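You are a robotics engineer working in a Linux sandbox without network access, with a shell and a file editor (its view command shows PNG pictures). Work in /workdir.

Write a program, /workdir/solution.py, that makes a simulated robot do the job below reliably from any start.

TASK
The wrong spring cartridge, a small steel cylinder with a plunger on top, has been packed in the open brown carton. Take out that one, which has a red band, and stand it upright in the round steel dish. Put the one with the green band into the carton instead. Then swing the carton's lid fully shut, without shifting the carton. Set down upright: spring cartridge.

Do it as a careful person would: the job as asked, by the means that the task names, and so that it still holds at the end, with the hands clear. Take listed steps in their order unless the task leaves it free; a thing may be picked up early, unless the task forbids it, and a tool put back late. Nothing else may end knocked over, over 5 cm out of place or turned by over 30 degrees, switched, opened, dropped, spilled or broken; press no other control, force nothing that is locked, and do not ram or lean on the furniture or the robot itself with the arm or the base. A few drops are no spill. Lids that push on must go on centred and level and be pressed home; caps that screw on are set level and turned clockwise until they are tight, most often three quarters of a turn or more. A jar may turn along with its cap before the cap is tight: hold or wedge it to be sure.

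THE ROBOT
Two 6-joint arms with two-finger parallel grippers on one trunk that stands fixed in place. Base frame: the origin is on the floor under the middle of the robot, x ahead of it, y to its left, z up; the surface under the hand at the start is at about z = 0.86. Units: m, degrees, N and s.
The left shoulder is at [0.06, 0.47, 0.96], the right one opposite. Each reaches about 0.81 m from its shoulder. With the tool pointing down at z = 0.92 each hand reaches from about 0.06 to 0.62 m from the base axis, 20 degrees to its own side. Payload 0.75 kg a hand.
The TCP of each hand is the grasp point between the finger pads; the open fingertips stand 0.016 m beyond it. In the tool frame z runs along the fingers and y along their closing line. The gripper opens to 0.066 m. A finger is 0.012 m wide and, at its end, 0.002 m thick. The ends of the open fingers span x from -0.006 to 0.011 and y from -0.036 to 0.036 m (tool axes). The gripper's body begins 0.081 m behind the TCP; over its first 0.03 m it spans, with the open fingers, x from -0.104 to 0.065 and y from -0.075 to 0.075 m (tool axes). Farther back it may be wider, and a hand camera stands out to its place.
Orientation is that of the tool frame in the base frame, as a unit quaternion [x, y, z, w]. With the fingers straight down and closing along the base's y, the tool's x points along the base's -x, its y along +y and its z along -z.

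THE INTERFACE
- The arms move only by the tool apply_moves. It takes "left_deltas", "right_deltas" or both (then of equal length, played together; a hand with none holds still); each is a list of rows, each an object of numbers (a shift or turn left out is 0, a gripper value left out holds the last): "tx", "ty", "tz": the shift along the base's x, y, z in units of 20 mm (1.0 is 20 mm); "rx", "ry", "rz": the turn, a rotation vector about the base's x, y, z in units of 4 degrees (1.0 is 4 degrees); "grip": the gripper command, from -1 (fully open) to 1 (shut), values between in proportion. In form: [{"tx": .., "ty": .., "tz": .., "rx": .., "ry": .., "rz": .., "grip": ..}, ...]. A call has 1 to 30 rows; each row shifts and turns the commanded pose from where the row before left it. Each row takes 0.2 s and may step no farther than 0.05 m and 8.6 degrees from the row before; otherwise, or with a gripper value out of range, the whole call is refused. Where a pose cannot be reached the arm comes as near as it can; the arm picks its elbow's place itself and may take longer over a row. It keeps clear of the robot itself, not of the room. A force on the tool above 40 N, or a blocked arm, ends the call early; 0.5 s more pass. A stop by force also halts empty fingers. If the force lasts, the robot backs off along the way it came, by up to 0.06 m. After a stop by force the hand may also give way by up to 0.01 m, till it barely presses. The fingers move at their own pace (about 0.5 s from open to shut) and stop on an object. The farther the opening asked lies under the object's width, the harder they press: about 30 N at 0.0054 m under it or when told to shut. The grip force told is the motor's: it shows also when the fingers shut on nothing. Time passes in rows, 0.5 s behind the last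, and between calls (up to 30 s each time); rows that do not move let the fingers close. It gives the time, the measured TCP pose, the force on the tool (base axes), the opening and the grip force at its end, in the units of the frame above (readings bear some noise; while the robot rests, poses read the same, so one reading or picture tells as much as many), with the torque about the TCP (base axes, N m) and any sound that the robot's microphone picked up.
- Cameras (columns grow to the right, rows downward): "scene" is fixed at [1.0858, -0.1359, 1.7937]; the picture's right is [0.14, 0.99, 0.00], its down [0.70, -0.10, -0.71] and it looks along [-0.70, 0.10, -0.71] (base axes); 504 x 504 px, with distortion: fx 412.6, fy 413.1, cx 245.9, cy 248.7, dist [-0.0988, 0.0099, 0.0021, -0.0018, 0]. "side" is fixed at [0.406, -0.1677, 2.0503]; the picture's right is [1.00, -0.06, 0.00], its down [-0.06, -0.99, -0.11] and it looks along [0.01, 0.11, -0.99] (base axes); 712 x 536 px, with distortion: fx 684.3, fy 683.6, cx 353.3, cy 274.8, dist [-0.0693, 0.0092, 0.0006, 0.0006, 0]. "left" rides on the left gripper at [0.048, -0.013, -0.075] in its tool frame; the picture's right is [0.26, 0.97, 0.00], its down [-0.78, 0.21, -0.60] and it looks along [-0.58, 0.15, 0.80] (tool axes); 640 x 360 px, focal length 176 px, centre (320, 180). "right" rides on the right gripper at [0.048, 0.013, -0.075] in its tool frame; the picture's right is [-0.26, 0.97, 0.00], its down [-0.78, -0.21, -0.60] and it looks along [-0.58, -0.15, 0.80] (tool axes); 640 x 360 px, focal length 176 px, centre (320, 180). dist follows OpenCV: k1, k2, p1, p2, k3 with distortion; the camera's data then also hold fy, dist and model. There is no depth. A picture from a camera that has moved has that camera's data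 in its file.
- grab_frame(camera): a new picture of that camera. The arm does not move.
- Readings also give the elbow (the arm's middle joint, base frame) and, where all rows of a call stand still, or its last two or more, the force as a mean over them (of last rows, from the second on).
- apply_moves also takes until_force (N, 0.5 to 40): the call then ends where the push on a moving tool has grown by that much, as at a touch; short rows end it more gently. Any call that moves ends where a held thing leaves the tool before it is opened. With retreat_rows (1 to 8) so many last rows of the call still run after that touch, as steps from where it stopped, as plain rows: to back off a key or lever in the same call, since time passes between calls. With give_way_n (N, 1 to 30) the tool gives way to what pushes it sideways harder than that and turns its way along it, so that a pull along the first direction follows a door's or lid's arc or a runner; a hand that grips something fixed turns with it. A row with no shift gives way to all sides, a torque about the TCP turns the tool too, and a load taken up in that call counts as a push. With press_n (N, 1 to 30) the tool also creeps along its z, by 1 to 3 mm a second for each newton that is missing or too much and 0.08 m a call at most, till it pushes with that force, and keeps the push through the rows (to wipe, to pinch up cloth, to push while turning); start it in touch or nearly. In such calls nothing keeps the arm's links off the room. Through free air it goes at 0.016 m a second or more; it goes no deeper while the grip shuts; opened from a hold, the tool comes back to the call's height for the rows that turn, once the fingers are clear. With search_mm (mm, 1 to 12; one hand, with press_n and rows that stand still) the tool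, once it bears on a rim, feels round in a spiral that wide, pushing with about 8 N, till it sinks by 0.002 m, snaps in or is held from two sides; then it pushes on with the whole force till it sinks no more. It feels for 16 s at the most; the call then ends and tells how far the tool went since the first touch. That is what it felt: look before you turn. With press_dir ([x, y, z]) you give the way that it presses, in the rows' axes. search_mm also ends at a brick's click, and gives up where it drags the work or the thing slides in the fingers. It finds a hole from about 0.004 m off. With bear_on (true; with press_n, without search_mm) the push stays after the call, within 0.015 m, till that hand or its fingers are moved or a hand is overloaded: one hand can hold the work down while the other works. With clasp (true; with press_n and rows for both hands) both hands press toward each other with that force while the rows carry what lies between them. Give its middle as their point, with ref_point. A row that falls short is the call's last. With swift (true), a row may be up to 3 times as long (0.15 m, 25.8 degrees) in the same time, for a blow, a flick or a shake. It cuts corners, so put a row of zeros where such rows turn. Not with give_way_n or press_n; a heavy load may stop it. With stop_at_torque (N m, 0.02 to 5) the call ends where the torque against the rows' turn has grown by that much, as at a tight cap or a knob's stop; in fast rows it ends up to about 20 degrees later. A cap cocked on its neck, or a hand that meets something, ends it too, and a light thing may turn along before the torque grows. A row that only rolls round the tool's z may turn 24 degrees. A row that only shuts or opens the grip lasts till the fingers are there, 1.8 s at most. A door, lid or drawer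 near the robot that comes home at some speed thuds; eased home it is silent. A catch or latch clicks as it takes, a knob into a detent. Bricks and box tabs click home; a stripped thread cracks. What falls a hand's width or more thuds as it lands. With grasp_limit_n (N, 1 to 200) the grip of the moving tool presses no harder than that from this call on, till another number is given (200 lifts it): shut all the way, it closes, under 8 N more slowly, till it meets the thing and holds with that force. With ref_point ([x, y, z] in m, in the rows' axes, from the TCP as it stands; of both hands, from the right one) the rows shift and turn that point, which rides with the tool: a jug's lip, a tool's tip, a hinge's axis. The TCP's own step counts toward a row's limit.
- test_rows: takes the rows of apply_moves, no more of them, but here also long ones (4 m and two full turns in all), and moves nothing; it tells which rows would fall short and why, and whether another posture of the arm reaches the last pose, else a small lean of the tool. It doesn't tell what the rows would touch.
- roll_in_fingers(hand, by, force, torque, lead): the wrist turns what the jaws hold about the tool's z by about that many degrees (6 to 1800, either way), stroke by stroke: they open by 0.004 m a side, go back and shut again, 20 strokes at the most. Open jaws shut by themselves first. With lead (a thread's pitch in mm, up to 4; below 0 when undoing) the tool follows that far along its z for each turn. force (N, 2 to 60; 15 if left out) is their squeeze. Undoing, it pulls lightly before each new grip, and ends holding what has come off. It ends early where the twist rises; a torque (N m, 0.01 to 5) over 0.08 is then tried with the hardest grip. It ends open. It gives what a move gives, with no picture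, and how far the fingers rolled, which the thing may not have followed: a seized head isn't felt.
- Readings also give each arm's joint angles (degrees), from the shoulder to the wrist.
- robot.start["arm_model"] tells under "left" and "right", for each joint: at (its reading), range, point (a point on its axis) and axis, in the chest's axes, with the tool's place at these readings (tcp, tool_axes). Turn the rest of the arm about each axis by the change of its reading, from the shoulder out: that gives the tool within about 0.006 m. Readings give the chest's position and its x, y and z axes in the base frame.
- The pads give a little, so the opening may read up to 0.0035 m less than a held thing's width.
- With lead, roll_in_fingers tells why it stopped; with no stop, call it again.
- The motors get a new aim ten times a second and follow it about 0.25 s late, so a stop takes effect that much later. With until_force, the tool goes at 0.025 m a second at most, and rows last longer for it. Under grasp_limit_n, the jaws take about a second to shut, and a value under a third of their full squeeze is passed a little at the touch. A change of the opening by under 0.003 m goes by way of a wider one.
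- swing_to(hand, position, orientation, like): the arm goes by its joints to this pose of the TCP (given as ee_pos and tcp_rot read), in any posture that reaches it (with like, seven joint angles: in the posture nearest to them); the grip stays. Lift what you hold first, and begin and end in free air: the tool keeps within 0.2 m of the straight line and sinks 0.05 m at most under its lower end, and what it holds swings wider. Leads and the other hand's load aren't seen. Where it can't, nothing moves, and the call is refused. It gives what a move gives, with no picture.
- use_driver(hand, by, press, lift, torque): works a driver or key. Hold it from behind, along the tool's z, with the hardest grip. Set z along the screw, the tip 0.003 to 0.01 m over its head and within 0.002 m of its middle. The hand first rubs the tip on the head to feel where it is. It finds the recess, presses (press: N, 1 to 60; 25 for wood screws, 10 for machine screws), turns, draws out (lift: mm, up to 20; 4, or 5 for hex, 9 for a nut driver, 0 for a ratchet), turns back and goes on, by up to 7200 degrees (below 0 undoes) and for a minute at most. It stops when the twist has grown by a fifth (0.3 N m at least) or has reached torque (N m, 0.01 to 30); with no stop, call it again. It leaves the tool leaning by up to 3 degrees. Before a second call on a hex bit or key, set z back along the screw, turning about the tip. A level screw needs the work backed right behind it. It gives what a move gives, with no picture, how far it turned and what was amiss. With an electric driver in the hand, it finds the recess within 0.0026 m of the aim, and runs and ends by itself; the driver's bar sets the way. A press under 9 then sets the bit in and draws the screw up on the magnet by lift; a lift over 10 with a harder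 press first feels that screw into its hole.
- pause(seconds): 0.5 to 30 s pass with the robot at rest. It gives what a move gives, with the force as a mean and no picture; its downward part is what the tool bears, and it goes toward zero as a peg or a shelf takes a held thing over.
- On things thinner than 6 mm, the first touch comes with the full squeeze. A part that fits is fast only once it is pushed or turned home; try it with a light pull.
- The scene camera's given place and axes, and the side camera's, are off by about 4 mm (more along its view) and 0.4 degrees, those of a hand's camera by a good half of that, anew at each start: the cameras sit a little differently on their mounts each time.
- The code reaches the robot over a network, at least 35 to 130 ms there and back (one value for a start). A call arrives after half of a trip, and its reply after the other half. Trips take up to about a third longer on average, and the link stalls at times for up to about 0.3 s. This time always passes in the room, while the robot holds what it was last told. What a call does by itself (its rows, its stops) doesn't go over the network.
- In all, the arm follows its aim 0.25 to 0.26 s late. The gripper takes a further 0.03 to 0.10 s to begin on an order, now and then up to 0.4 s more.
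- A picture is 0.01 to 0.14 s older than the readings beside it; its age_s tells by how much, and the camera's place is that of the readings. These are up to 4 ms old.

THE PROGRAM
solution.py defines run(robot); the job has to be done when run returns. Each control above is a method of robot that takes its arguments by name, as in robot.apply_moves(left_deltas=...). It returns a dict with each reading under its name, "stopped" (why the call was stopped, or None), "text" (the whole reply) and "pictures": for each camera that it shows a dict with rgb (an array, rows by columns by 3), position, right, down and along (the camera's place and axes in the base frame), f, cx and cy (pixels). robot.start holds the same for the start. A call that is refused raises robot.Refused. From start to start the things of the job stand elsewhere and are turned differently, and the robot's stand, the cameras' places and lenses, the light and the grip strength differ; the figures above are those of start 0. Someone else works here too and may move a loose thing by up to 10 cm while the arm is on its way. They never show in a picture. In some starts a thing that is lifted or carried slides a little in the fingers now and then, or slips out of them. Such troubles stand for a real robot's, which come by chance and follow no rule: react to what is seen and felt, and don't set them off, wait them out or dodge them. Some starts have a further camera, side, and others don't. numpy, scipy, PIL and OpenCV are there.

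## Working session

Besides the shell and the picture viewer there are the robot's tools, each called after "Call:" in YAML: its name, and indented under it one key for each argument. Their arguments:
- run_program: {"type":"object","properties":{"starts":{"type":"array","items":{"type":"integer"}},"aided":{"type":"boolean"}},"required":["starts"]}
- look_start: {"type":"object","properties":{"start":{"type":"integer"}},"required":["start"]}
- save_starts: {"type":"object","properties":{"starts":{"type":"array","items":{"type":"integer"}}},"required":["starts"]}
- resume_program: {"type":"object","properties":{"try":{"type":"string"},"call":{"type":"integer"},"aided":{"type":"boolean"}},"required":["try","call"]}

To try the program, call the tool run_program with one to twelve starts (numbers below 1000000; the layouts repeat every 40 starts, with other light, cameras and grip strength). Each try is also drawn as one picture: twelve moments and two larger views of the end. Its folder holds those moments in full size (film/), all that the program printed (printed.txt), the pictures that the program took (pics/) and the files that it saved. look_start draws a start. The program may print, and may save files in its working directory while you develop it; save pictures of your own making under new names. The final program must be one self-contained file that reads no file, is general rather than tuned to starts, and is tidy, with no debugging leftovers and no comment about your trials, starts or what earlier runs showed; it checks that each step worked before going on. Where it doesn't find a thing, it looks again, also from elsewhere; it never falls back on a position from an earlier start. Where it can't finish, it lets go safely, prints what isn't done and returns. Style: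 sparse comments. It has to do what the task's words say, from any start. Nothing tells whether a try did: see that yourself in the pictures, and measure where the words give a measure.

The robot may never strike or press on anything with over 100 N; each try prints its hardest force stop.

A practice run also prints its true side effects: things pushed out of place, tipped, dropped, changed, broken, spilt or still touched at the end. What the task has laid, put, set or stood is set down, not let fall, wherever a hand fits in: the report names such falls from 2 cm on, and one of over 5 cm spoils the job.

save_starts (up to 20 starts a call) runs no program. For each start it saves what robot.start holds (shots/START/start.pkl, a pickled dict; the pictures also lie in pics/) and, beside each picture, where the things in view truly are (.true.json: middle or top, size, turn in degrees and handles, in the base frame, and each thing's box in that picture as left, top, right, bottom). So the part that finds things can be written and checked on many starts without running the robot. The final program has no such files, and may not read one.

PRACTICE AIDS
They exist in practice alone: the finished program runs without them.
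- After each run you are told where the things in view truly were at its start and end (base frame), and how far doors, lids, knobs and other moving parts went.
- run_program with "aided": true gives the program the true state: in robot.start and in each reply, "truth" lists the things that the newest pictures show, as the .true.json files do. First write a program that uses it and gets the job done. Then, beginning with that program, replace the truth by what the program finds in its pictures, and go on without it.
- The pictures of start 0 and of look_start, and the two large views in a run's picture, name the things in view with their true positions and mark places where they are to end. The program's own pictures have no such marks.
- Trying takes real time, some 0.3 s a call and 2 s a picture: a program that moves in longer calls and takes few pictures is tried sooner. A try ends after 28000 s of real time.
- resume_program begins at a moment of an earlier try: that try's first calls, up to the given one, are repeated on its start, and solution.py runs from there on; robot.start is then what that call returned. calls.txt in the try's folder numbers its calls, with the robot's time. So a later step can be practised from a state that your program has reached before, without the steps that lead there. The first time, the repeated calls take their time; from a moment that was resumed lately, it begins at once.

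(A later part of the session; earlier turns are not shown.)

Call:
run_program:
  starts: [630,631,632,633,634,635,636,637,638,639]
  aided: true

```text
start 630: the program ran to its end; ended at 289 s after 184 calls; force stops 0; side effects: none; picture: runs/040_start630/film.png
truly, at the start (base frame, m): spring cartridge middle [0.45, -0.099, 0.876], turned -90.0 degrees; dish top [0.459, -0.342, 0.874], turned 115.0 degrees; spring cartridge middle [0.251, -0.219, 0.873], turned 157.0 degrees; parts carton middle [0.45, -0.1, 0.916], turned 0.0 degrees; carton lid middle [0.45, 0.011, 1.054], turned to 110.1 degrees (shut 0.0, open 175.0); steel parts dish middle [0.459, -0.342, 0.881], turned 115.0 degrees; tare key middle [0.52, 0.396, 0.888], slid to -0.0 (shut 0.0, open 0.002); tester power switch middle [0.528, 0.57, 0.895], turned to -35.0 degrees (shut -35.0, open 35.0); cartridge plunger middle [0.251, -0.219, 0.892], slid to -0.0 (shut 0.0, open 0.009); gauge zero key middle [0.579, 0.235, 0.985], slid to -0.0 (shut 0.0, open 0.002); gauge spindle middle [0.589, 0.235, 0.998], slid to -0.0 (shut 0.0, open 0.03); counting scale middle [0.61, 0.42, 0.886], turned -90.0 degrees; lifting lever middle [0.579, 0.171, 1.044], turned to 0.0 degrees (shut 0.0, open 30.0); sensor tester middle [0.61, 0.62, 0.9], turned -90.0 degrees; bagged timing belt middle [0.62, -0.48, 0.865], turned 16.0 degrees; bagged timing belt middle [0.616, -0.408, 0.867], turned -11.0 degrees
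truly, at the end (base frame, m): spring cartridge middle [0.461, -0.341, 0.887], turned -89.0 degrees; dish top [0.459, -0.342, 0.874], turned 115.0 degrees; spring cartridge middle [0.448, -0.104, 0.876], turned 56.0 degrees; parts carton middle [0.45, -0.1, 0.916], turned 0.0 degrees; carton lid middle [0.45, -0.101, 0.972], turned to -0.0 degrees (shut 0.0, open 175.0); cartridge plunger middle [0.461, -0.341, 0.906], slid to -0.0 (shut 0.0, open 0.009); steel parts dish middle [0.459, -0.342, 0.881], turned 115.0 degrees; tare key middle [0.52, 0.396, 0.888], slid to -0.0 (shut 0.0, open 0.002); tester power switch middle [0.528, 0.57, 0.895], turned to -35.0 degrees (shut -35.0, open 35.0); carton tuck flap middle [0.45, -0.176, 0.962], turned to -0.6 degrees (shut -4.0, open 35.0); gauge zero key middle [0.579, 0.235, 0.985], slid to -0.0 (shut 0.0, open 0.002); gauge spindle middle [0.589, 0.235, 0.998], slid to -0.0 (shut 0.0, open 0.03); counting scale middle [0.61, 0.42, 0.886], turned -90.0 degrees; lifting lever middle [0.579, 0.171, 1.044], turned to 0.0 degrees (shut 0.0, open 30.0); sensor tester middle [0.61, 0.62, 0.9], turned -90.0 degrees; bagged timing belt middle [0.62, -0.48, 0.865], turned 16.0 degrees
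truly, parts that move: carton lid turns from 0 (shut) to 175 (open) degrees: 110.1 at the start, -0 to 110.2 on the way, -0 at the end; tare key slides from 0 (shut) to 2 (open) mm: -0 at the start, -0 to -0 on the way, -0 at the end; tester power switch turns from -35 (shut) to 35 (open) degrees: -35 at the start, -35 to -35 on the way, -35 at the end; cartridge plunger slides from 0 (shut) to 9 (open) mm: -0 at the start, -0 to -0 on the way, -0 at the end; gauge zero key slides from 0 (shut) to 2 (open) mm: -0 at the start, -0 to -0 on the way, -0 at the end; gauge spindle slides from 0 (shut) to 30 (open) mm: -0 at the start, -0 to -0 on the way, -0 at the end; lifting lever turns from 0 (shut) to 30 (open) degrees: 0 at the start, 0 to 0 on the way, 0 at the end; carton tuck flap turns from -4 (shut) to 35 (open) degrees: -4 at the start, -4 to 1 on the way, -0.6 at the end
Trying again: things are not where they were seen.
Done.

start 631: the program ran to its end; ended at 245 s after 159 calls; force stops 0; side effects: none; picture: runs/040_start631/film.png
truly, at the start (base frame, m): spring cartridge middle [0.45, -0.049, 0.876], turned -90.0 degrees; dish top [0.458, -0.261, 0.874], turned 17.0 degrees; spring cartridge middle [0.329, -0.248, 0.873], turned -11.0 degrees; parts carton middle [0.45, -0.05, 0.916], turned 0.0 degrees; carton lid middle [0.45, 0.061, 1.054], turned to 110.1 degrees (shut 0.0, open 175.0); cartridge plunger middle [0.329, -0.248, 0.892], slid to -0.0 (shut 0.0, open 0.009); sample key middle [0.52, 0.42, 0.888], slid to -0.0 (shut 0.0, open 0.002); gauge spindle middle [0.589, 0.285, 0.998], slid to -0.0 (shut 0.0, open 0.03); tester power switch middle [0.528, 0.62, 0.895], turned to -35.0 degrees (shut -35.0,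 open 35.0); steel parts dish middle [0.458, -0.261, 0.881], turned 17.0 degrees; lifting lever middle [0.579, 0.221, 1.044], turned to 0.0 degrees (shut 0.0, open 30.0); counting scale middle [0.61, 0.47, 0.886], turned -90.0 degrees; carton tuck flap middle [0.45, 0.077, 1.128], turned to -4.0 degrees (shut -4.0, open 35.0); bagged timing belt middle [0.62, -0.43, 0.865], turned 16.0 degrees; height gauge middle [0.615, 0.285, 0.967], turned -90.0 degrees; bagged timing belt middle [0.616, -0.358, 0.867], turned -11.0 degrees
truly, at the end (base frame, m): spring cartridge middle [0.459, -0.26, 0.887], turned -93.0 degrees; dish top [0.458, -0.261, 0.874], turned 17.0 degrees; spring cartridge middle [0.446, -0.07, 0.876], turned -66.0 degrees; parts carton middle [0.45, -0.05, 0.916], turned 0.0 degrees; carton lid middle [0.45, -0.051, 0.972], turned to -0.0 degrees (shut 0.0, open 175.0); sample key middle [0.52, 0.42, 0.888], slid to -0.0 (shut 0.0, open 0.002); cartridge plunger middle [0.459, -0.26, 0.906], slid to -0.0 (shut 0.0, open 0.009); gauge spindle middle [0.589, 0.285, 0.998], slid to -0.0 (shut 0.0, open 0.03); steel parts dish middle [0.458, -0.261, 0.881], turned 17.0 degrees; tester power switch middle [0.528, 0.62, 0.895], turned to -35.0 degrees (shut -35.0, open 35.0); lifting lever middle [0.579, 0.221, 1.044], turned to 0.0 degrees (shut 0.0, open 30.0); counting scale middle [0.61, 0.47, 0.886], turned -90.0 degrees; carton tuck flap middle [0.45, -0.126, 0.962], turned to -0.6 degrees (shut -4.0, open 35.0); bagged timing belt middle [0.62, -0.43, 0.865], turned 16.0 degrees; bagged timing belt middle [0.616, -0.358, 0.867], turned -11.0 degrees; height gauge middle [0.615, 0.285, 0.967], turned -90.0 degrees
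truly, parts that move: carton lid turns from 0 (shut) to 175 (open) degrees: 110.1 at the start, -0 to 110.2 on the way, -0 at the end; cartridge plunger slides from 0 (shut) to 9 (open) mm: -0 at the start, -0 to -0 on the way, -0 at the end; sample key slides from 0 (shut) to 2 (open) mm: -0 at the start, -0 to -0 on the way, -0 at the end; gauge spindle slides from 0 (shut) to 30 (open) mm: -0 at the start, -0 to -0 on the way, -0 at the end; tester power switch turns from -35 (shut) to 35 (open) degrees: -35 at the start, -35 to -35 on the way, -35 at the end; lifting lever turns from 0 (shut) to 30 (open) degrees: 0 at the start, 0 to 0 on the way, 0 at the end; carton tuck flap turns from -4 (shut) to 35 (open) degrees: -4 at the start, -4 to 0.5 on the way, -0.6 at the end; bagged adjusting bolt top turns from 0 (shut) to 70 (open) degrees: 0.3 at the start, 0.3 to 0.3 on the way, 0.3 at the end
Done.

start 632: the program ran to its end; ended at 274 s after 168 calls; force stops 0; side effects: none; picture: runs/040_start632/film.png
truly, at the start (base frame, m): spring cartridge middle [0.5, -0.049, 0.876], turned -90.0 degrees; dish top [0.489, -0.256, 0.874], turned -136.0 degrees; spring cartridge middle [0.339, -0.278, 0.873], turned -117.0 degrees; parts carton middle [0.5, -0.05, 0.916], turned 0.0 degrees; carton lid middle [0.5, 0.061, 1.054], turned to 110.1 degrees (shut 0.0, open 175.0); cartridge plunger middle [0.339, -0.278, 0.892], slid to -0.0 (shut 0.0, open 0.009); tare key middle [0.57, 0.446, 0.888], slid to -0.0 (shut 0.0, open 0.002); sample key middle [0.57, 0.42, 0.888], slid to -0.0 (shut 0.0, open 0.002); steel parts dish middle [0.489, -0.256, 0.881], turned -136.0 degrees; tester power switch middle [0.578, 0.62, 0.895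], turned to -35.0 degrees (shut -35.0, open 35.0); gauge zero key middle [0.629, 0.285, 0.985], slid to -0.0 (shut 0.0, open 0.002); gauge spindle middle [0.639, 0.285, 0.998], slid to -0.0 (shut 0.0, open 0.03); lifting lever middle [0.629, 0.221, 1.044], turned to 0.0 degrees (shut 0.0, open 30.0); carton tuck flap middle [0.5, 0.077, 1.128], turned to -4.0 degrees (shut -4.0, open 35.0)
truly, at the end (base frame, m): spring cartridge middle [0.486, -0.255, 0.887], turned -90.0 degrees; dish top [0.489, -0.256, 0.874], turned -136.0 degrees; spring cartridge middle [0.498, -0.026, 0.876], turned -94.0 degrees; parts carton middle [0.5, -0.049, 0.916], turned 0.0 degrees; carton lid middle [0.5, -0.051, 0.972], turned to -0.0 degrees (shut 0.0, open 175.0); cartridge plunger middle [0.486, -0.255, 0.906], slid to -0.0 (shut 0.0, open 0.009); tare key middle [0.57, 0.446, 0.888], slid to -0.0 (shut 0.0, open 0.002); sample key middle [0.57, 0.42, 0.888], slid to -0.0 (shut 0.0, open 0.002); steel parts dish middle [0.489, -0.256, 0.881], turned -136.0 degrees; tester power switch middle [0.578, 0.62, 0.895], turned to -35.0 degrees (shut -35.0, open 35.0); gauge zero key middle [0.629, 0.285, 0.985], slid to -0.0 (shut 0.0, open 0.002); gauge spindle middle [0.639, 0.285, 0.998], slid to -0.0 (shut 0.0, open 0.03); lifting lever middle [0.629, 0.221, 1.044], turned to 0.0 degrees (shut 0.0, open 30.0); carton tuck flap middle [0.5, -0.125, 0.962], turned to -0.6 degrees (shut -4.0, open 35.0); counting scale middle [0.66, 0.47, 0.886], turned -90.0 degrees
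truly, parts that move: carton lid turns from 0 (shut) to 175 (open) degrees: 110.1 at the start, -0 to 110.2 on the way, -0 at the end; cartridge plunger slides from 0 (shut) to 9 (open) mm: -0 at the start, -0 to -0 on the way, -0 at the end; tare key slides from 0 (shut) to 2 (open) mm: -0 at the start, -0 to -0 on the way, -0 at the end; sample key slides from 0 (shut) to 2 (open) mm: -0 at the start, -0 to -0 on the way, -0 at the end; tester power switch turns from -35 (shut) to 35 (open) degrees: -35 at the start, -35 to -35 on the way, -35 at the end; gauge zero key slides from 0 (shut) to 2 (open) mm: -0 at the start, -0 to -0 on the way, -0 at the end; gauge spindle slides from 0 (shut) to 30 (open) mm: -0 at the start, -0 to -0 on the way, -0 at the end; lifting lever turns from 0 (shut) to 30 (open) degrees: 0 at the start, 0 to 0 on the way, 0 at the end
Done.

start 633: the program ran to its end; ended at 448 s after 243 calls; force stops 0; side effects: none; picture: runs/040_start633/film.png
truly, at the start (base frame, m): spring cartridge middle [0.45, -0.049, 0.876], turned -90.0 degrees; dish top [0.47, -0.25, 0.874], turned -90.0 degrees; spring cartridge middle [0.31, -0.314, 0.873], turned -33.0 degrees; parts carton middle [0.45, -0.05, 0.916], turned 0.0 degrees; carton lid middle [0.45, 0.061, 1.054], turned to 110.1 degrees (shut 0.0, open 175.0); cartridge plunger middle [0.31, -0.314, 0.892], slid to -0.0 (shut 0.0, open 0.009); tare key middle [0.52, 0.446, 0.888], slid to -0.0 (shut 0.0, open 0.002); sample key middle [0.52, 0.42, 0.888], slid to -0.0 (shut 0.0, open 0.002); gauge spindle middle [0.589, 0.285, 0.998], slid to -0.0 (shut 0.0, open 0.03); tester power switch middle [0.528, 0.62, 0.895], turned to -35.0 degrees (shut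 -35.0, open 35.0); lifting lever middle [0.579, 0.221, 1.044], turned to 0.0 degrees (shut 0.0, open 30.0); steel parts dish middle [0.47, -0.25, 0.881], turned -90.0 degrees; counting scale middle [0.61, 0.47, 0.886], turned -90.0 degrees; carton tuck flap middle [0.45, 0.077, 1.128], turned to -4.0 degrees (shut -4.0, open 35.0); bagged timing belt middle [0.62, -0.43, 0.865], turned 16.0 degrees; height gauge middle [0.615, 0.285, 0.967], turned -90.0 degrees
truly, at the end (base frame, m): spring cartridge middle [0.472, -0.249, 0.887], turned -84.0 degrees; dish top [0.47, -0.25, 0.874], turned -90.0 degrees; spring cartridge middle [0.445, -0.056, 0.876], turned -152.0 degrees; parts carton middle [0.45, -0.05, 0.916], turned 0.0 degrees; carton lid middle [0.45, -0.051, 0.972], turned to -0.0 degrees (shut 0.0, open 175.0); tare key middle [0.52, 0.446, 0.888], slid to -0.0 (shut 0.0, open 0.002); sample key middle [0.52, 0.42, 0.888], slid to -0.0 (shut 0.0, open 0.002); gauge spindle middle [0.589, 0.285, 0.998], slid to -0.0 (shut 0.0, open 0.03); tester power switch middle [0.528, 0.62, 0.895], turned to -35.0 degrees (shut -35.0, open 35.0); cartridge plunger middle [0.472, -0.249, 0.906], slid to -0.0 (shut 0.0, open 0.009); lifting lever middle [0.579, 0.221, 1.044], turned to 0.0 degrees (shut 0.0, open 30.0); steel parts dish middle [0.47, -0.25, 0.881], turned -90.0 degrees; counting scale middle [0.61, 0.47, 0.886], turned -90.0 degrees; carton tuck flap middle [0.45, -0.126, 0.962], turned to -0.6 degrees (shut -4.0, open 35.0); bagged timing belt middle [0.62, -0.43, 0.865], turned 16.0 degrees; height gauge middle [0.615, 0.285, 0.967], turned -90.0 degrees
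truly, parts that move: carton lid turns from 0 (shut) to 175 (open) degrees: 110.1 at the start, -0 to 110.2 on the way, -0 at the end; cartridge plunger slides from 0 (shut) to 9 (open) mm: -0 at the start, -0 to -0 on the way, -0 at the end; tare key slides from 0 (shut) to 2 (open) mm: -0 at the start, -0 to -0 on the way, -0 at the end; sample key slides from 0 (shut) to 2 (open) mm: -0 at the start, -0 to -0 on the way, -0 at the end; gauge spindle slides from 0 (shut) to 30 (open) mm: -0 at the start, -0 to -0 on the way, -0 at the end; tester power switch turns from -35 (shut) to 35 (open) degrees: -35 at the start, -35 to -35 on the way, -35 at the end; lifting lever turns from 0 (shut) to 30 (open) degrees: 0 at the start, 0 to 0 on the way, 0 at the end; carton tuck flap turns from -4 (shut) to 35 (open) degrees: -4 at the start, -4 to 0.8 on the way, -0.6 at the end
Done.

start 634: the program ran to its end; ended at 335 s after 196 calls; force stops 0; side effects: none; picture: runs/040_start634/film.png
truly, at the start (base frame, m): spring cartridge middle [0.45, -0.049, 0.876], turned -90.0 degrees; dish top [0.47, -0.25, 0.874], turned -90.0 degrees; spring cartridge middle [0.342, -0.29, 0.873], turned 103.0 degrees; parts carton middle [0.45, -0.05, 0.916], turned 0.0 degrees; carton lid middle [0.45, 0.061, 1.054], turned to 110.1 degrees (shut 0.0, open 175.0); cartridge plunger middle [0.342, -0.29, 0.892], slid to -0.0 (shut 0.0, open 0.009); tare key middle [0.52, 0.446, 0.888], slid to -0.0 (shut 0.0, open 0.002); sample key middle [0.52, 0.42, 0.888], slid to -0.0 (shut 0.0, open 0.002); tester power switch middle [0.528, 0.62, 0.895], turned to -35.0 degrees (shut -35.0, open 35.0); gauge zero key middle [0.579, 0.285, 0.985], slid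 to -0.0 (shut 0.0, open 0.002); gauge spindle middle [0.589, 0.285, 0.998], slid to -0.0 (shut 0.0, open 0.03); lifting lever middle [0.579, 0.221, 1.044], turned to 0.0 degrees (shut 0.0, open 30.0); steel parts dish middle [0.47, -0.25, 0.881], turned -90.0 degrees; counting scale middle [0.61, 0.47, 0.886], turned -90.0 degrees; carton tuck flap middle [0.45, 0.077, 1.128], turned to -4.0 degrees (shut -4.0, open 35.0); bagged timing belt middle [0.62, -0.43, 0.865], turned 16.0 degrees
truly, at the end (base frame, m): spring cartridge middle [0.468, -0.247, 0.887], turned -92.0 degrees; dish top [0.47, -0.25, 0.874], turned -90.0 degrees; spring cartridge middle [0.445, -0.064, 0.876], turned 0.0 degrees; parts carton middle [0.45, -0.05, 0.916], turned 0.0 degrees; carton lid middle [0.45, -0.051, 0.972], turned to -0.0 degrees (shut 0.0, open 175.0); tare key middle [0.52, 0.446, 0.888], slid to -0.0 (shut 0.0, open 0.002); sample key middle [0.52, 0.42, 0.888], slid to -0.0 (shut 0.0, open 0.002); cartridge plunger middle [0.468, -0.247, 0.906], slid to -0.0 (shut 0.0, open 0.009); tester power switch middle [0.528, 0.62, 0.895], turned to -35.0 degrees (shut -35.0, open 35.0); gauge zero key middle [0.579, 0.285, 0.985], slid to -0.0 (shut 0.0, open 0.002); gauge spindle middle [0.589, 0.285, 0.998], slid to -0.0 (shut 0.0, open 0.03); steel parts dish middle [0.47, -0.25, 0.881], turned -90.0 degrees; lifting lever middle [0.579, 0.221, 1.044], turned to 0.0 degrees (shut 0.0, open 30.0); counting scale middle [0.61, 0.47, 0.886], turned -90.0 degrees; carton tuck flap middle [0.45, -0.126, 0.962], turned to -0.6 degrees (shut -4.0, open 35.0); bagged timing belt middle [0.62, -0.43, 0.865], turned 16.0 degrees
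truly, parts that move: carton lid turns from 0 (shut) to 175 (open) degrees: 110.1 at the start, -0 to 110.2 on the way, -0 at the end; cartridge plunger slides from 0 (shut) to 9 (open) mm: -0 at the start, -0 to -0 on the way, -0 at the end; tare key slides from 0 (shut) to 2 (open) mm: -0 at the start, -0 to -0 on the way, -0 at the end; sample key slides from 0 (shut) to 2 (open) mm: -0 at the start, -0 to -0 on the way, -0 at the end; tester power switch turns from -35 (shut) to 35 (open) degrees: -35 at the start, -35 to -35 on the way, -35 at the end; gauge zero key slides from 0 (shut) to 2 (open) mm: -0 at the start, -0 to -0 on the way, -0 at the end; gauge spindle slides from 0 (shut) to 30 (open) mm: -0 at the start, -0 to -0 on the way, -0 at the end; lifting lever turns from 0 (shut) to 30 (open) degrees: 0 at the start, 0 to 0 on the way, 0 at the end
Done.

start 635: the program ran to its end; ended at 290 s after 186 calls; force stops 0; side effects: none; picture: runs/040_start635/film.png
truly, at the start (base frame, m): spring cartridge middle [0.5, -0.049, 0.876], turned -90.0 degrees; dish top [0.416, -0.318, 0.874], turned -173.0 degrees; spring cartridge middle [0.361, -0.201, 0.873], turned 73.0 degrees; parts carton middle [0.5, -0.05, 0.916], turned 0.0 degrees; carton lid middle [0.5, 0.061, 1.054], turned to 110.1 degrees (shut 0.0, open 175.0); steel parts dish middle [0.416, -0.318, 0.881], turned -173.0 degrees; sample key middle [0.57, 0.42, 0.888], slid to -0.0 (shut 0.0, open 0.002); cartridge plunger middle [0.361, -0.201, 0.892], slid to -0.0 (shut 0.0, open 0.009); tester power switch middle [0.578, 0.62, 0.895], turned to -35.0 degrees (shut -35.0, open 35.0); gauge zero key middle [0.629, 0.285, 0.985], slid to -0.0 (shut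 0.0, open 0.002); gauge spindle middle [0.639, 0.285, 0.998], slid to -0.0 (shut 0.0, open 0.03); lifting lever middle [0.629, 0.221, 1.044], turned to 0.0 degrees (shut 0.0, open 30.0); carton tuck flap middle [0.5, 0.077, 1.128], turned to -4.0 degrees (shut -4.0, open 35.0)
truly, at the end (base frame, m): spring cartridge middle [0.417, -0.317, 0.887], turned -85.0 degrees; dish top [0.416, -0.318, 0.874], turned -173.0 degrees; spring cartridge middle [0.5, -0.025, 0.876], turned 127.0 degrees; parts carton middle [0.501, -0.049, 0.916], turned 0.0 degrees; carton lid middle [0.501, -0.05, 0.972], turned to -0.0 degrees (shut 0.0, open 175.0); cartridge plunger middle [0.417, -0.317, 0.906], slid to -0.0 (shut 0.0, open 0.009); steel parts dish middle [0.416, -0.318, 0.881], turned -173.0 degrees; sample key middle [0.57, 0.42, 0.888], slid to -0.0 (shut 0.0, open 0.002); tester power switch middle [0.578, 0.62, 0.895], turned to -35.0 degrees (shut -35.0, open 35.0); gauge zero key middle [0.629, 0.285, 0.985], slid to -0.0 (shut 0.0, open 0.002); gauge spindle middle [0.639, 0.285, 0.998], slid to -0.0 (shut 0.0, open 0.03); lifting lever middle [0.629, 0.221, 1.044], turned to 0.0 degrees (shut 0.0, open 30.0); carton tuck flap middle [0.501, -0.125, 0.962], turned to -0.6 degrees (shut -4.0, open 35.0); counting scale middle [0.66, 0.47, 0.886], turned -90.0 degrees
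truly, parts that move: carton lid turns from 0 (shut) to 175 (open) degrees: 110.1 at the start, -0 to 110.2 on the way, -0 at the end; sample key slides from 0 (shut) to 2 (open) mm: -0 at the start, -0 to -0 on the way, -0 at the end; cartridge plunger slides from 0 (shut) to 9 (open) mm: -0 at the start, -0 to -0 on the way, -0 at the end; tester power switch turns from -35 (shut) to 35 (open) degrees: -35 at the start, -35 to -35 on the way, -35 at the end; gauge zero key slides from 0 (shut) to 2 (open) mm: -0 at the start, -0 to -0 on the way, -0 at the end; gauge spindle slides from 0 (shut) to 30 (open) mm: -0 at the start, -0 to -0 on the way, -0 at the end; lifting lever turns from 0 (shut) to 30 (open) degrees: 0 at the start, 0 to 0 on the way, 0 at the end; carton tuck flap turns from -4 (shut) to 35 (open) degrees: -4 at the start, -4 to 0.7 on the way, -0.6 at the end
Trying again: the cartridge is out of sight.
Done.

start 636: the program ran to its end; ended at 244 s after 154 calls; force stops 0; side effects: none; picture: runs/040_start636/film.png
truly, at the start (base frame, m): spring cartridge middle [0.5, -0.049, 0.876], turned -90.0 degrees; dish top [0.459, -0.359, 0.874], turned -108.0 degrees; spring cartridge middle [0.345, -0.212, 0.873], turned 136.0 degrees; parts carton middle [0.5, -0.05, 0.916], turned 0.0 degrees; carton lid middle [0.5, 0.061, 1.054], turned to 110.1 degrees (shut 0.0, open 175.0); steel parts dish middle [0.459, -0.359, 0.881], turned -108.0 degrees; cartridge plunger middle [0.345, -0.212, 0.892], slid to -0.0 (shut 0.0, open 0.009); tare key middle [0.57, 0.446, 0.888], slid to -0.0 (shut 0.0, open 0.002); sample key middle [0.57, 0.42, 0.888], slid to -0.0 (shut 0.0, open 0.002); tester power switch middle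 [0.578, 0.62, 0.895], turned to -35.0 degrees (shut -35.0, open 35.0); gauge zero key middle [0.629, 0.285, 0.985], slid to -0.0 (shut 0.0, open 0.002); gauge spindle middle [0.639, 0.285, 0.998], slid to -0.0 (shut 0.0, open 0.03); lifting lever middle [0.629, 0.221, 1.044], turned to 0.0 degrees (shut 0.0, open 30.0); test key middle [0.585, 0.654, 0.894], slid to -0.0 (shut 0.0, open 0.002); carton tuck flap middle [0.5, 0.077, 1.128], turned to -4.0 degrees (shut -4.0, open 35.0)
truly, at the end (base frame, m): spring cartridge middle [0.459, -0.359, 0.887], turned -90.0 degrees; dish top [0.459, -0.359, 0.874], turned -108.0 degrees; spring cartridge middle [0.499, -0.036, 0.876], turned 156.0 degrees; parts carton middle [0.5, -0.05, 0.916], turned 0.0 degrees; carton lid middle [0.5, -0.051, 0.972], turned to -0.0 degrees (shut 0.0, open 175.0); cartridge plunger middle [0.459, -0.359, 0.906], slid to -0.0 (shut 0.0, open 0.009); steel parts dish middle [0.459, -0.359, 0.881], turned -108.0 degrees; tare key middle [0.57, 0.446, 0.888], slid to -0.0 (shut 0.0, open 0.002); sample key middle [0.57, 0.42, 0.888], slid to -0.0 (shut 0.0, open 0.002); tester power switch middle [0.578, 0.62, 0.895], turned to -35.0 degrees (shut -35.0, open 35.0); gauge zero key middle [0.629, 0.285, 0.985], slid to -0.0 (shut 0.0, open 0.002); gauge spindle middle [0.639, 0.285, 0.998], slid to -0.0 (shut 0.0, open 0.03); lifting lever middle [0.629, 0.221, 1.044], turned to 0.0 degrees (shut 0.0, open 30.0); test key middle [0.585, 0.654, 0.894], slid to -0.0 (shut 0.0, open 0.002); carton tuck flap middle [0.5, -0.126, 0.962], turned to -0.6 degrees (shut -4.0, open 35.0); counting scale middle [0.66, 0.47, 0.886], turned -90.0 degrees
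truly, parts that move: carton lid turns from 0 (shut) to 175 (open) degrees: 110.1 at the start, -0 to 110.1 on the way, -0 at the end; cartridge plunger slides from 0 (shut) to 9 (open) mm: -0 at the start, -0 to -0 on the way, -0 at the end; tare key slides from 0 (shut) to 2 (open) mm: -0 at the start, -0 to -0 on the way, -0 at the end; sample key slides from 0 (shut) to 2 (open) mm: -0 at the start, -0 to -0 on the way, -0 at the end; tester power switch turns from -35 (shut) to 35 (open) degrees: -35 at the start, -35 to -35 on the way, -35 at the end; gauge zero key slides from 0 (shut) to 2 (open) mm: -0 at the start, -0 to -0 on the way, -0 at the end; gauge spindle slides from 0 (shut) to 30 (open) mm: -0 at the start, -0 to -0 on the way, -0 at the end; lifting lever turns from 0 (shut) to 30 (open) degrees: 0 at the start, 0 to 0 on the way, 0 at the end
Done.

start 637: the program ran to its end; ended at 255 s after 149 calls; force stops 0; side effects: none; picture: runs/040_start637/film.png
truly, at the start (base frame, m): spring cartridge middle [0.45, -0.049, 0.876], turned -90.0 degrees; dish top [0.427, -0.342, 0.874], turned -115.0 degrees; spring cartridge middle [0.311, -0.19, 0.873], turned 84.0 degrees; parts carton middle [0.45, -0.05, 0.916], turned 0.0 degrees; carton lid middle [0.45, 0.061, 1.054], turned to 110.1 degrees (shut 0.0, open 175.0); steel parts dish middle [0.427, -0.342, 0.881], turned -115.0 degrees; tare key middle [0.52, 0.446, 0.888], slid to -0.0 (shut 0.0, open 0.002); sample key middle [0.52, 0.42, 0.888], slid to -0.0 (shut 0.0, open 0.002); gauge zero key middle [0.579, 0.285, 0.985], slid to -0.0 (shut 0.0, open 0.002); gauge spindle middle [0.589, 0.285, 0.998], slid to -0.0 (shut 0.0, open 0.03); tester power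 switch middle [0.528, 0.62, 0.895], turned to -35.0 degrees (shut -35.0, open 35.0); cartridge plunger middle [0.311, -0.19, 0.892], slid to -0.0 (shut 0.0, open 0.009); lifting lever middle [0.579, 0.221, 1.044], turned to 0.0 degrees (shut 0.0, open 30.0); counting scale middle [0.61, 0.47, 0.886], turned -90.0 degrees; carton tuck flap middle [0.45, 0.077, 1.128], turned to -4.0 degrees (shut -4.0, open 35.0); bagged timing belt middle [0.62, -0.43, 0.865], turned 16.0 degrees
truly, at the end (base frame, m): spring cartridge middle [0.427, -0.342, 0.887], turned -91.0 degrees; dish top [0.427, -0.342, 0.874], turned -115.0 degrees; spring cartridge middle [0.446, -0.063, 0.876], turned -29.0 degrees; parts carton middle [0.45, -0.05, 0.916], turned 0.0 degrees; carton lid middle [0.45, -0.051, 0.972], turned to -0.0 degrees (shut 0.0, open 175.0); cartridge plunger middle [0.427, -0.342, 0.906], slid to -0.0 (shut 0.0, open 0.009); steel parts dish middle [0.427, -0.342, 0.881], turned -115.0 degrees; tare key middle [0.52, 0.446, 0.888], slid to -0.0 (shut 0.0, open 0.002); sample key middle [0.52, 0.42, 0.888], slid to -0.0 (shut 0.0, open 0.002); gauge zero key middle [0.579, 0.285, 0.985], slid to -0.0 (shut 0.0, open 0.002); gauge spindle middle [0.589, 0.285, 0.998], slid to -0.0 (shut 0.0, open 0.03); tester power switch middle [0.528, 0.62, 0.895], turned to -35.0 degrees (shut -35.0, open 35.0); lifting lever middle [0.579, 0.221, 1.044], turned to 0.0 degrees (shut 0.0, open 30.0); counting scale middle [0.61, 0.47, 0.886], turned -90.0 degrees; carton tuck flap middle [0.45, -0.126, 0.962], turned to -0.6 degrees (shut -4.0, open 35.0); bagged timing belt middle [0.62, -0.43, 0.865], turned 16.0 degrees
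truly, parts that move: carton lid turns from 0 (shut) to 175 (open) degrees: 110.1 at the start, -0 to 110.2 on the way, -0 at the end; tare key slides from 0 (shut) to 2 (open) mm: -0 at the start, -0 to -0 on the way, -0 at the end; sample key slides from 0 (shut) to 2 (open) mm: -0 at the start, -0 to -0 on the way, -0 at the end; gauge zero key slides from 0 (shut) to 2 (open) mm: -0 at the start, -0 to -0 on the way, -0 at the end; gauge spindle slides from 0 (shut) to 30 (open) mm: -0 at the start, -0 to -0 on the way, -0 at the end; tester power switch turns from -35 (shut) to 35 (open) degrees: -35 at the start, -35 to -35 on the way, -35 at the end; cartridge plunger slides from 0 (shut) to 9 (open) mm: -0 at the start, -0 to -0 on the way, -0 at the end; lifting lever turns from 0 (shut) to 30 (open) degrees: 0 at the start, 0 to 0 on the way, 0 at the end
Done.

start 638: the program ran to its end; ended at 254 s after 150 calls; force stops 0; side effects: none; picture: runs/040_start638/film.png
truly, at the start (base frame, m): spring cartridge middle [0.45, -0.049, 0.876], turned -90.0 degrees; dish top [0.411, -0.292, 0.874], turned -58.0 degrees; spring cartridge middle [0.275, -0.193, 0.873], turned 174.0 degrees; parts carton middle [0.45, -0.05, 0.916], turned 0.0 degrees; carton lid middle [0.45, 0.061, 1.054], turned to 110.1 degrees (shut 0.0, open 175.0); tare key middle [0.52, 0.446, 0.888], slid to -0.0 (shut 0.0, open 0.002); sample key middle [0.52, 0.42, 0.888], slid to -0.0 (shut 0.0, open 0.002); steel parts dish middle [0.411, -0.292, 0.881], turned -58.0 degrees; gauge zero key middle [0.579, 0.285, 0.985], slid to -0.0 (shut 0.0, open 0.002); gauge spindle middle [0.589, 0.285, 0.998], slid to -0.0 (shut 0.0, open 0.03); tester power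 switch middle [0.528, 0.62, 0.895], turned to -35.0 degrees (shut -35.0, open 35.0); cartridge plunger middle [0.275, -0.193, 0.892], slid to -0.0 (shut 0.0, open 0.009); lifting lever middle [0.579, 0.221, 1.044], turned to 0.0 degrees (shut 0.0, open 30.0); counting scale middle [0.61, 0.47, 0.886], turned -90.0 degrees; carton tuck flap middle [0.45, 0.077, 1.128], turned to -4.0 degrees (shut -4.0, open 35.0); bagged timing belt middle [0.62, -0.43, 0.865], turned 16.0 degrees
truly, at the end (base frame, m): spring cartridge middle [0.411, -0.29, 0.887], turned -90.0 degrees; dish top [0.411, -0.292, 0.874], turned -58.0 degrees; spring cartridge middle [0.447, -0.05, 0.876], turned -8.0 degrees; parts carton middle [0.45, -0.05, 0.916], turned 0.0 degrees; carton lid middle [0.45, -0.051, 0.972], turned to -0.0 degrees (shut 0.0, open 175.0); cartridge plunger middle [0.411, -0.29, 0.906], slid to -0.0 (shut 0.0, open 0.009); tare key middle [0.52, 0.446, 0.888], slid to -0.0 (shut 0.0, open 0.002); steel parts dish middle [0.411, -0.292, 0.881], turned -58.0 degrees; sample key middle [0.52, 0.42, 0.888], slid to -0.0 (shut 0.0, open 0.002); gauge zero key middle [0.579, 0.285, 0.985], slid to -0.0 (shut 0.0, open 0.002); gauge spindle middle [0.589, 0.285, 0.998], slid to -0.0 (shut 0.0, open 0.03); tester power switch middle [0.528, 0.62, 0.895], turned to -35.0 degrees (shut -35.0, open 35.0); lifting lever middle [0.579, 0.221, 1.044], turned to 0.0 degrees (shut 0.0, open 30.0); counting scale middle [0.61, 0.47, 0.886], turned -90.0 degrees; carton tuck flap middle [0.45, -0.126, 0.962], turned to -0.6 degrees (shut -4.0, open 35.0); bagged timing belt middle [0.62, -0.43, 0.865], turned 16.0 degrees
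truly, parts that move: carton lid turns from 0 (shut) to 175 (open) degrees: 110.1 at the start, -0 to 110.2 on the way, -0 at the end; tare key slides from 0 (shut) to 2 (open) mm: -0 at the start, -0 to -0 on the way, -0 at the end; sample key slides from 0 (shut) to 2 (open) mm: -0 at the start, -0 to -0 on the way, -0 at the end; gauge zero key slides from 0 (shut) to 2 (open) mm: -0 at the start, -0 to -0 on the way, -0 at the end; gauge spindle slides from 0 (shut) to 30 (open) mm: -0 at the start, -0 to -0 on the way, -0 at the end; tester power switch turns from -35 (shut) to 35 (open) degrees: -35 at the start, -35 to -35 on the way, -35 at the end; cartridge plunger slides from 0 (shut) to 9 (open) mm: -0 at the start, -0 to -0 on the way, -0 at the end; lifting lever turns from 0 (shut) to 30 (open) degrees: 0 at the start, 0 to 0 on the way, 0 at the end
Done.

start 639: the program ran to its end; ended at 311 s after 186 calls; force stops 0; side effects: none; picture: runs/040_start639/film.png
truly, at the start (base frame, m): spring cartridge middle [0.45, -0.099, 0.876], turned -90.0 degrees; dish top [0.433, -0.328, 0.874], turned 104.0 degrees; spring cartridge middle [0.291, -0.376, 0.873], turned 77.0 degrees; parts carton middle [0.45, -0.1, 0.916], turned 0.0 degrees; carton lid middle [0.45, 0.011, 1.054], turned to 110.1 degrees (shut 0.0, open 175.0); cartridge plunger middle [0.291, -0.376, 0.892], slid to -0.0 (shut 0.0, open 0.009); tare key middle [0.521, 0.396, 0.888], slid to -0.0 (shut 0.0, open 0.002); tester power switch middle [0.528, 0.57, 0.895], turned to -35.0 degrees (shut -35.0, open 35.0); carton tuck flap middle [0.45, 0.027, 1.128], turned to -4.0 degrees (shut -4.0, open 35.0); steel parts dish middle [0.433, -0.328,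 0.881], turned 104.0 degrees; gauge zero key middle [0.579, 0.235, 0.985], slid to -0.0 (shut 0.0, open 0.002); gauge spindle middle [0.589, 0.235, 0.998], slid to -0.0 (shut 0.0, open 0.03); counting scale middle [0.61, 0.42, 0.886], turned -90.0 degrees; lifting lever middle [0.579, 0.171, 1.044], turned to 0.0 degrees (shut 0.0, open 30.0); sensor tester middle [0.61, 0.62, 0.9], turned -90.0 degrees; cartridge plunger middle [0.45, -0.099, 0.895], slid to -0.0 (shut 0.0, open 0.009)
truly, at the end (base frame, m): spring cartridge middle [0.431, -0.326, 0.887], turned -69.0 degrees; dish top [0.433, -0.328, 0.874], turned 104.0 degrees; spring cartridge middle [0.45, -0.098, 0.876], turned -55.0 degrees; parts carton middle [0.451, -0.1, 0.916], turned 0.0 degrees; carton lid middle [0.451, -0.101, 0.972], turned to -0.0 degrees (shut 0.0, open 175.0); carton tuck flap middle [0.451, -0.176, 0.962], turned to -0.6 degrees (shut -4.0, open 35.0); tare key middle [0.521, 0.396, 0.888], slid to -0.0 (shut 0.0, open 0.002); cartridge plunger middle [0.431, -0.326, 0.906], slid to -0.0 (shut 0.0, open 0.009); tester power switch middle [0.528, 0.57, 0.895], turned to -35.0 degrees (shut -35.0, open 35.0); sample key middle [0.52, 0.37, 0.888], slid to -0.0 (shut 0.0, open 0.002); steel parts dish middle [0.433, -0.328, 0.881], turned 104.0 degrees; gauge zero key middle [0.579, 0.235, 0.985], slid to -0.0 (shut 0.0, open 0.002); gauge spindle middle [0.589, 0.235, 0.998], slid to -0.0 (shut 0.0, open 0.03); counting scale middle [0.61, 0.42, 0.886], turned -90.0 degrees; lifting lever middle [0.579, 0.171, 1.044], turned to 0.0 degrees (shut 0.0, open 30.0); sensor tester middle [0.61, 0.62, 0.9], turned -90.0 degrees
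truly, parts that move: carton lid turns from 0 (shut) to 175 (open) degrees: 110.1 at the start, -0 to 110.3 on the way, -0 at the end; cartridge plunger slides from 0 (shut) to 9 (open) mm: -0 at the start, -0 to -0 on the way, -0 at the end; tare key slides from 0 (shut) to 2 (open) mm: -0 at the start, -0 to -0 on the way, -0 at the end; tester power switch turns from -35 (shut) to 35 (open) degrees: -35 at the start, -35 to -35 on the way, -35 at the end; carton tuck flap turns from -4 (shut) to 35 (open) degrees: -4 at the start, -4 to 0.8 on the way, -0.6 at the end; gauge zero key slides from 0 (shut) to 2 (open) mm: -0 at the start, -0 to -0 on the way, -0 at the end; gauge spindle slides from 0 (shut) to 30 (open) mm: -0 at the start, -0 to -0 on the way, -0 at the end; lifting lever turns from 0 (shut) to 30 (open) degrees: 0 at the start, 0 to 0 on the way, 0 at the end
Trying again: the cartridge is out of sight.
Done.
```

```bash
cd /workdir && cat build.sh && ./build.sh final && wc solution.py && awk 'length>120' solution.py | wc -l && tail -40 solution.py && grep -n -i "debug\|truth\|NOSIDE\|open(\|pickle\|imwrite" solution.py | head
```

```text
#!/bin/bash
cd /workdir; cat src/a_base.py src/b_see.py src/b2_things.py src/b3_cart.py src/c_plan.py src/d_arm.py src/e_job.py > solution.py
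[ "$1" = final ] || cat src/x_debug.py >> solution.py
python -m py_compile solution.py
 1300  8150 63766 solution.py
0
                raise Setback('the carton looks otherwise than it should')

    def shut_lid(self):
        """Bring the lid nearer to shut. True once it is felt and seen to be."""
        if self.carton[3] > 15:
            self.survey()
            self.swing_lid()
            self.sight_lid()
        if self.carton[3] > 15:
            return False
        home = self.press_lid()
        self.sight_lid()
        return home and self.carton[3] == 0


def persist(step, tries):
    """Repeat a step till it reports that it is done. False if it can't be."""
    for _ in range(tries):
        try:
            if step():
                return True
        except Setback as setback:
            print(f'Trying again: {setback}.')
        except Failed as failure:
            print(f'Giving up: {failure}.')
            break
    return False


def run(robot):
    job = Job(robot)
    steps = [('stand the red cartridge in the dish', lambda: job.deliver('red', 'dish'), 30),
             ('stand the green cartridge in the carton', lambda: job.deliver('green', 'carton'), 30),
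             ('check that the red one still stands in the dish', lambda: job.deliver('red', 'dish'), 8),
             ('shut the lid', job.shut_lid, 4)]
    while steps and persist(*steps[0][1:]):
        steps.pop(0)
    persist(job.let_go, 3)
    persist(job.rest, 3)
    print('Not done: ' + '; '.join(step[0] for step in steps) + '.' if steps else 'Done.')
```

```bash
cd /workdir && cat chk.py && ls && ls src
```

```text
import cv2,glob,sys,numpy as np,json
cols=[]
for d in sorted(glob.glob(f'/workdir/runs/{int(sys.argv[1]):03d}_*')):
    fs=sorted(glob.glob(d+'/pics/*.png'),key=lambda f:int(f.split('/')[-1].split('_')[0]))
    hand=[f for f in fs if f.endswith(('right.png','left.png'))]
    col=[]
    for f in (hand[-4],hand[-3]):
        im=cv2.imread(f)[20:150,255:385]
        col.append(cv2.resize(((im/255)**0.7*255).astype(np.uint8),(300,300),interpolation=cv2.INTER_CUBIC))
    cv2.putText(col[0],d[-3:],(5,22),0,0.8,(0,0,255),2);cols.append(np.vstack(col))
while len(cols)%5: cols.append(0*cols[0])
cv2.imwrite('/workdir/v/a.png',np.vstack([np.hstack(cols[i:i+5]) for i in range(0,len(cols),5)]))
__pycache__
br.py
build.sh
cam.py
chk.py
common.py
crop.py
ed.py
geo.py
grip.py
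head.py
mont.py
mv.py
o1
o2
old
pics
runs
shots
solution.py
src
start0
summ.py
t_5.py
t_620.py
t_all.py
t_b5.py
t_bare.py
t_blob.py
t_c.py
t_cal.py
t_ch.py
t_corner.py
t_dish.py
t_f.py
t_feas.py
t_fg.py
t_fg2.py
t_fg3.py
t_fg4.py
t_fit.py
t_fr.py
t_glob.py
t_hand.py
t_hd.py
t_last.py
t_lay.py
t_ld.py
t_lid.py
t_lid2.py
t_ls.py
t_m.py
t_m620.py
t_map.py
t_map2.py
t_map3.py
t_mc.py
t_mc2.py
t_nom.py
t_ov.py
t_plan.py
t_rank.py
t_rt.py
t_show.py
t_sl2.py
t_sl3.py
t_slip.py
t_tw.py
t_wide.py
t_wide2.py
t_z.py
t_z2.py
v
vw.py
z.py
a_base.py
b2_things.py
b3_cart.py
b_see.py
c_plan.py
d_arm.py
e_job.py
x_debug.py
```

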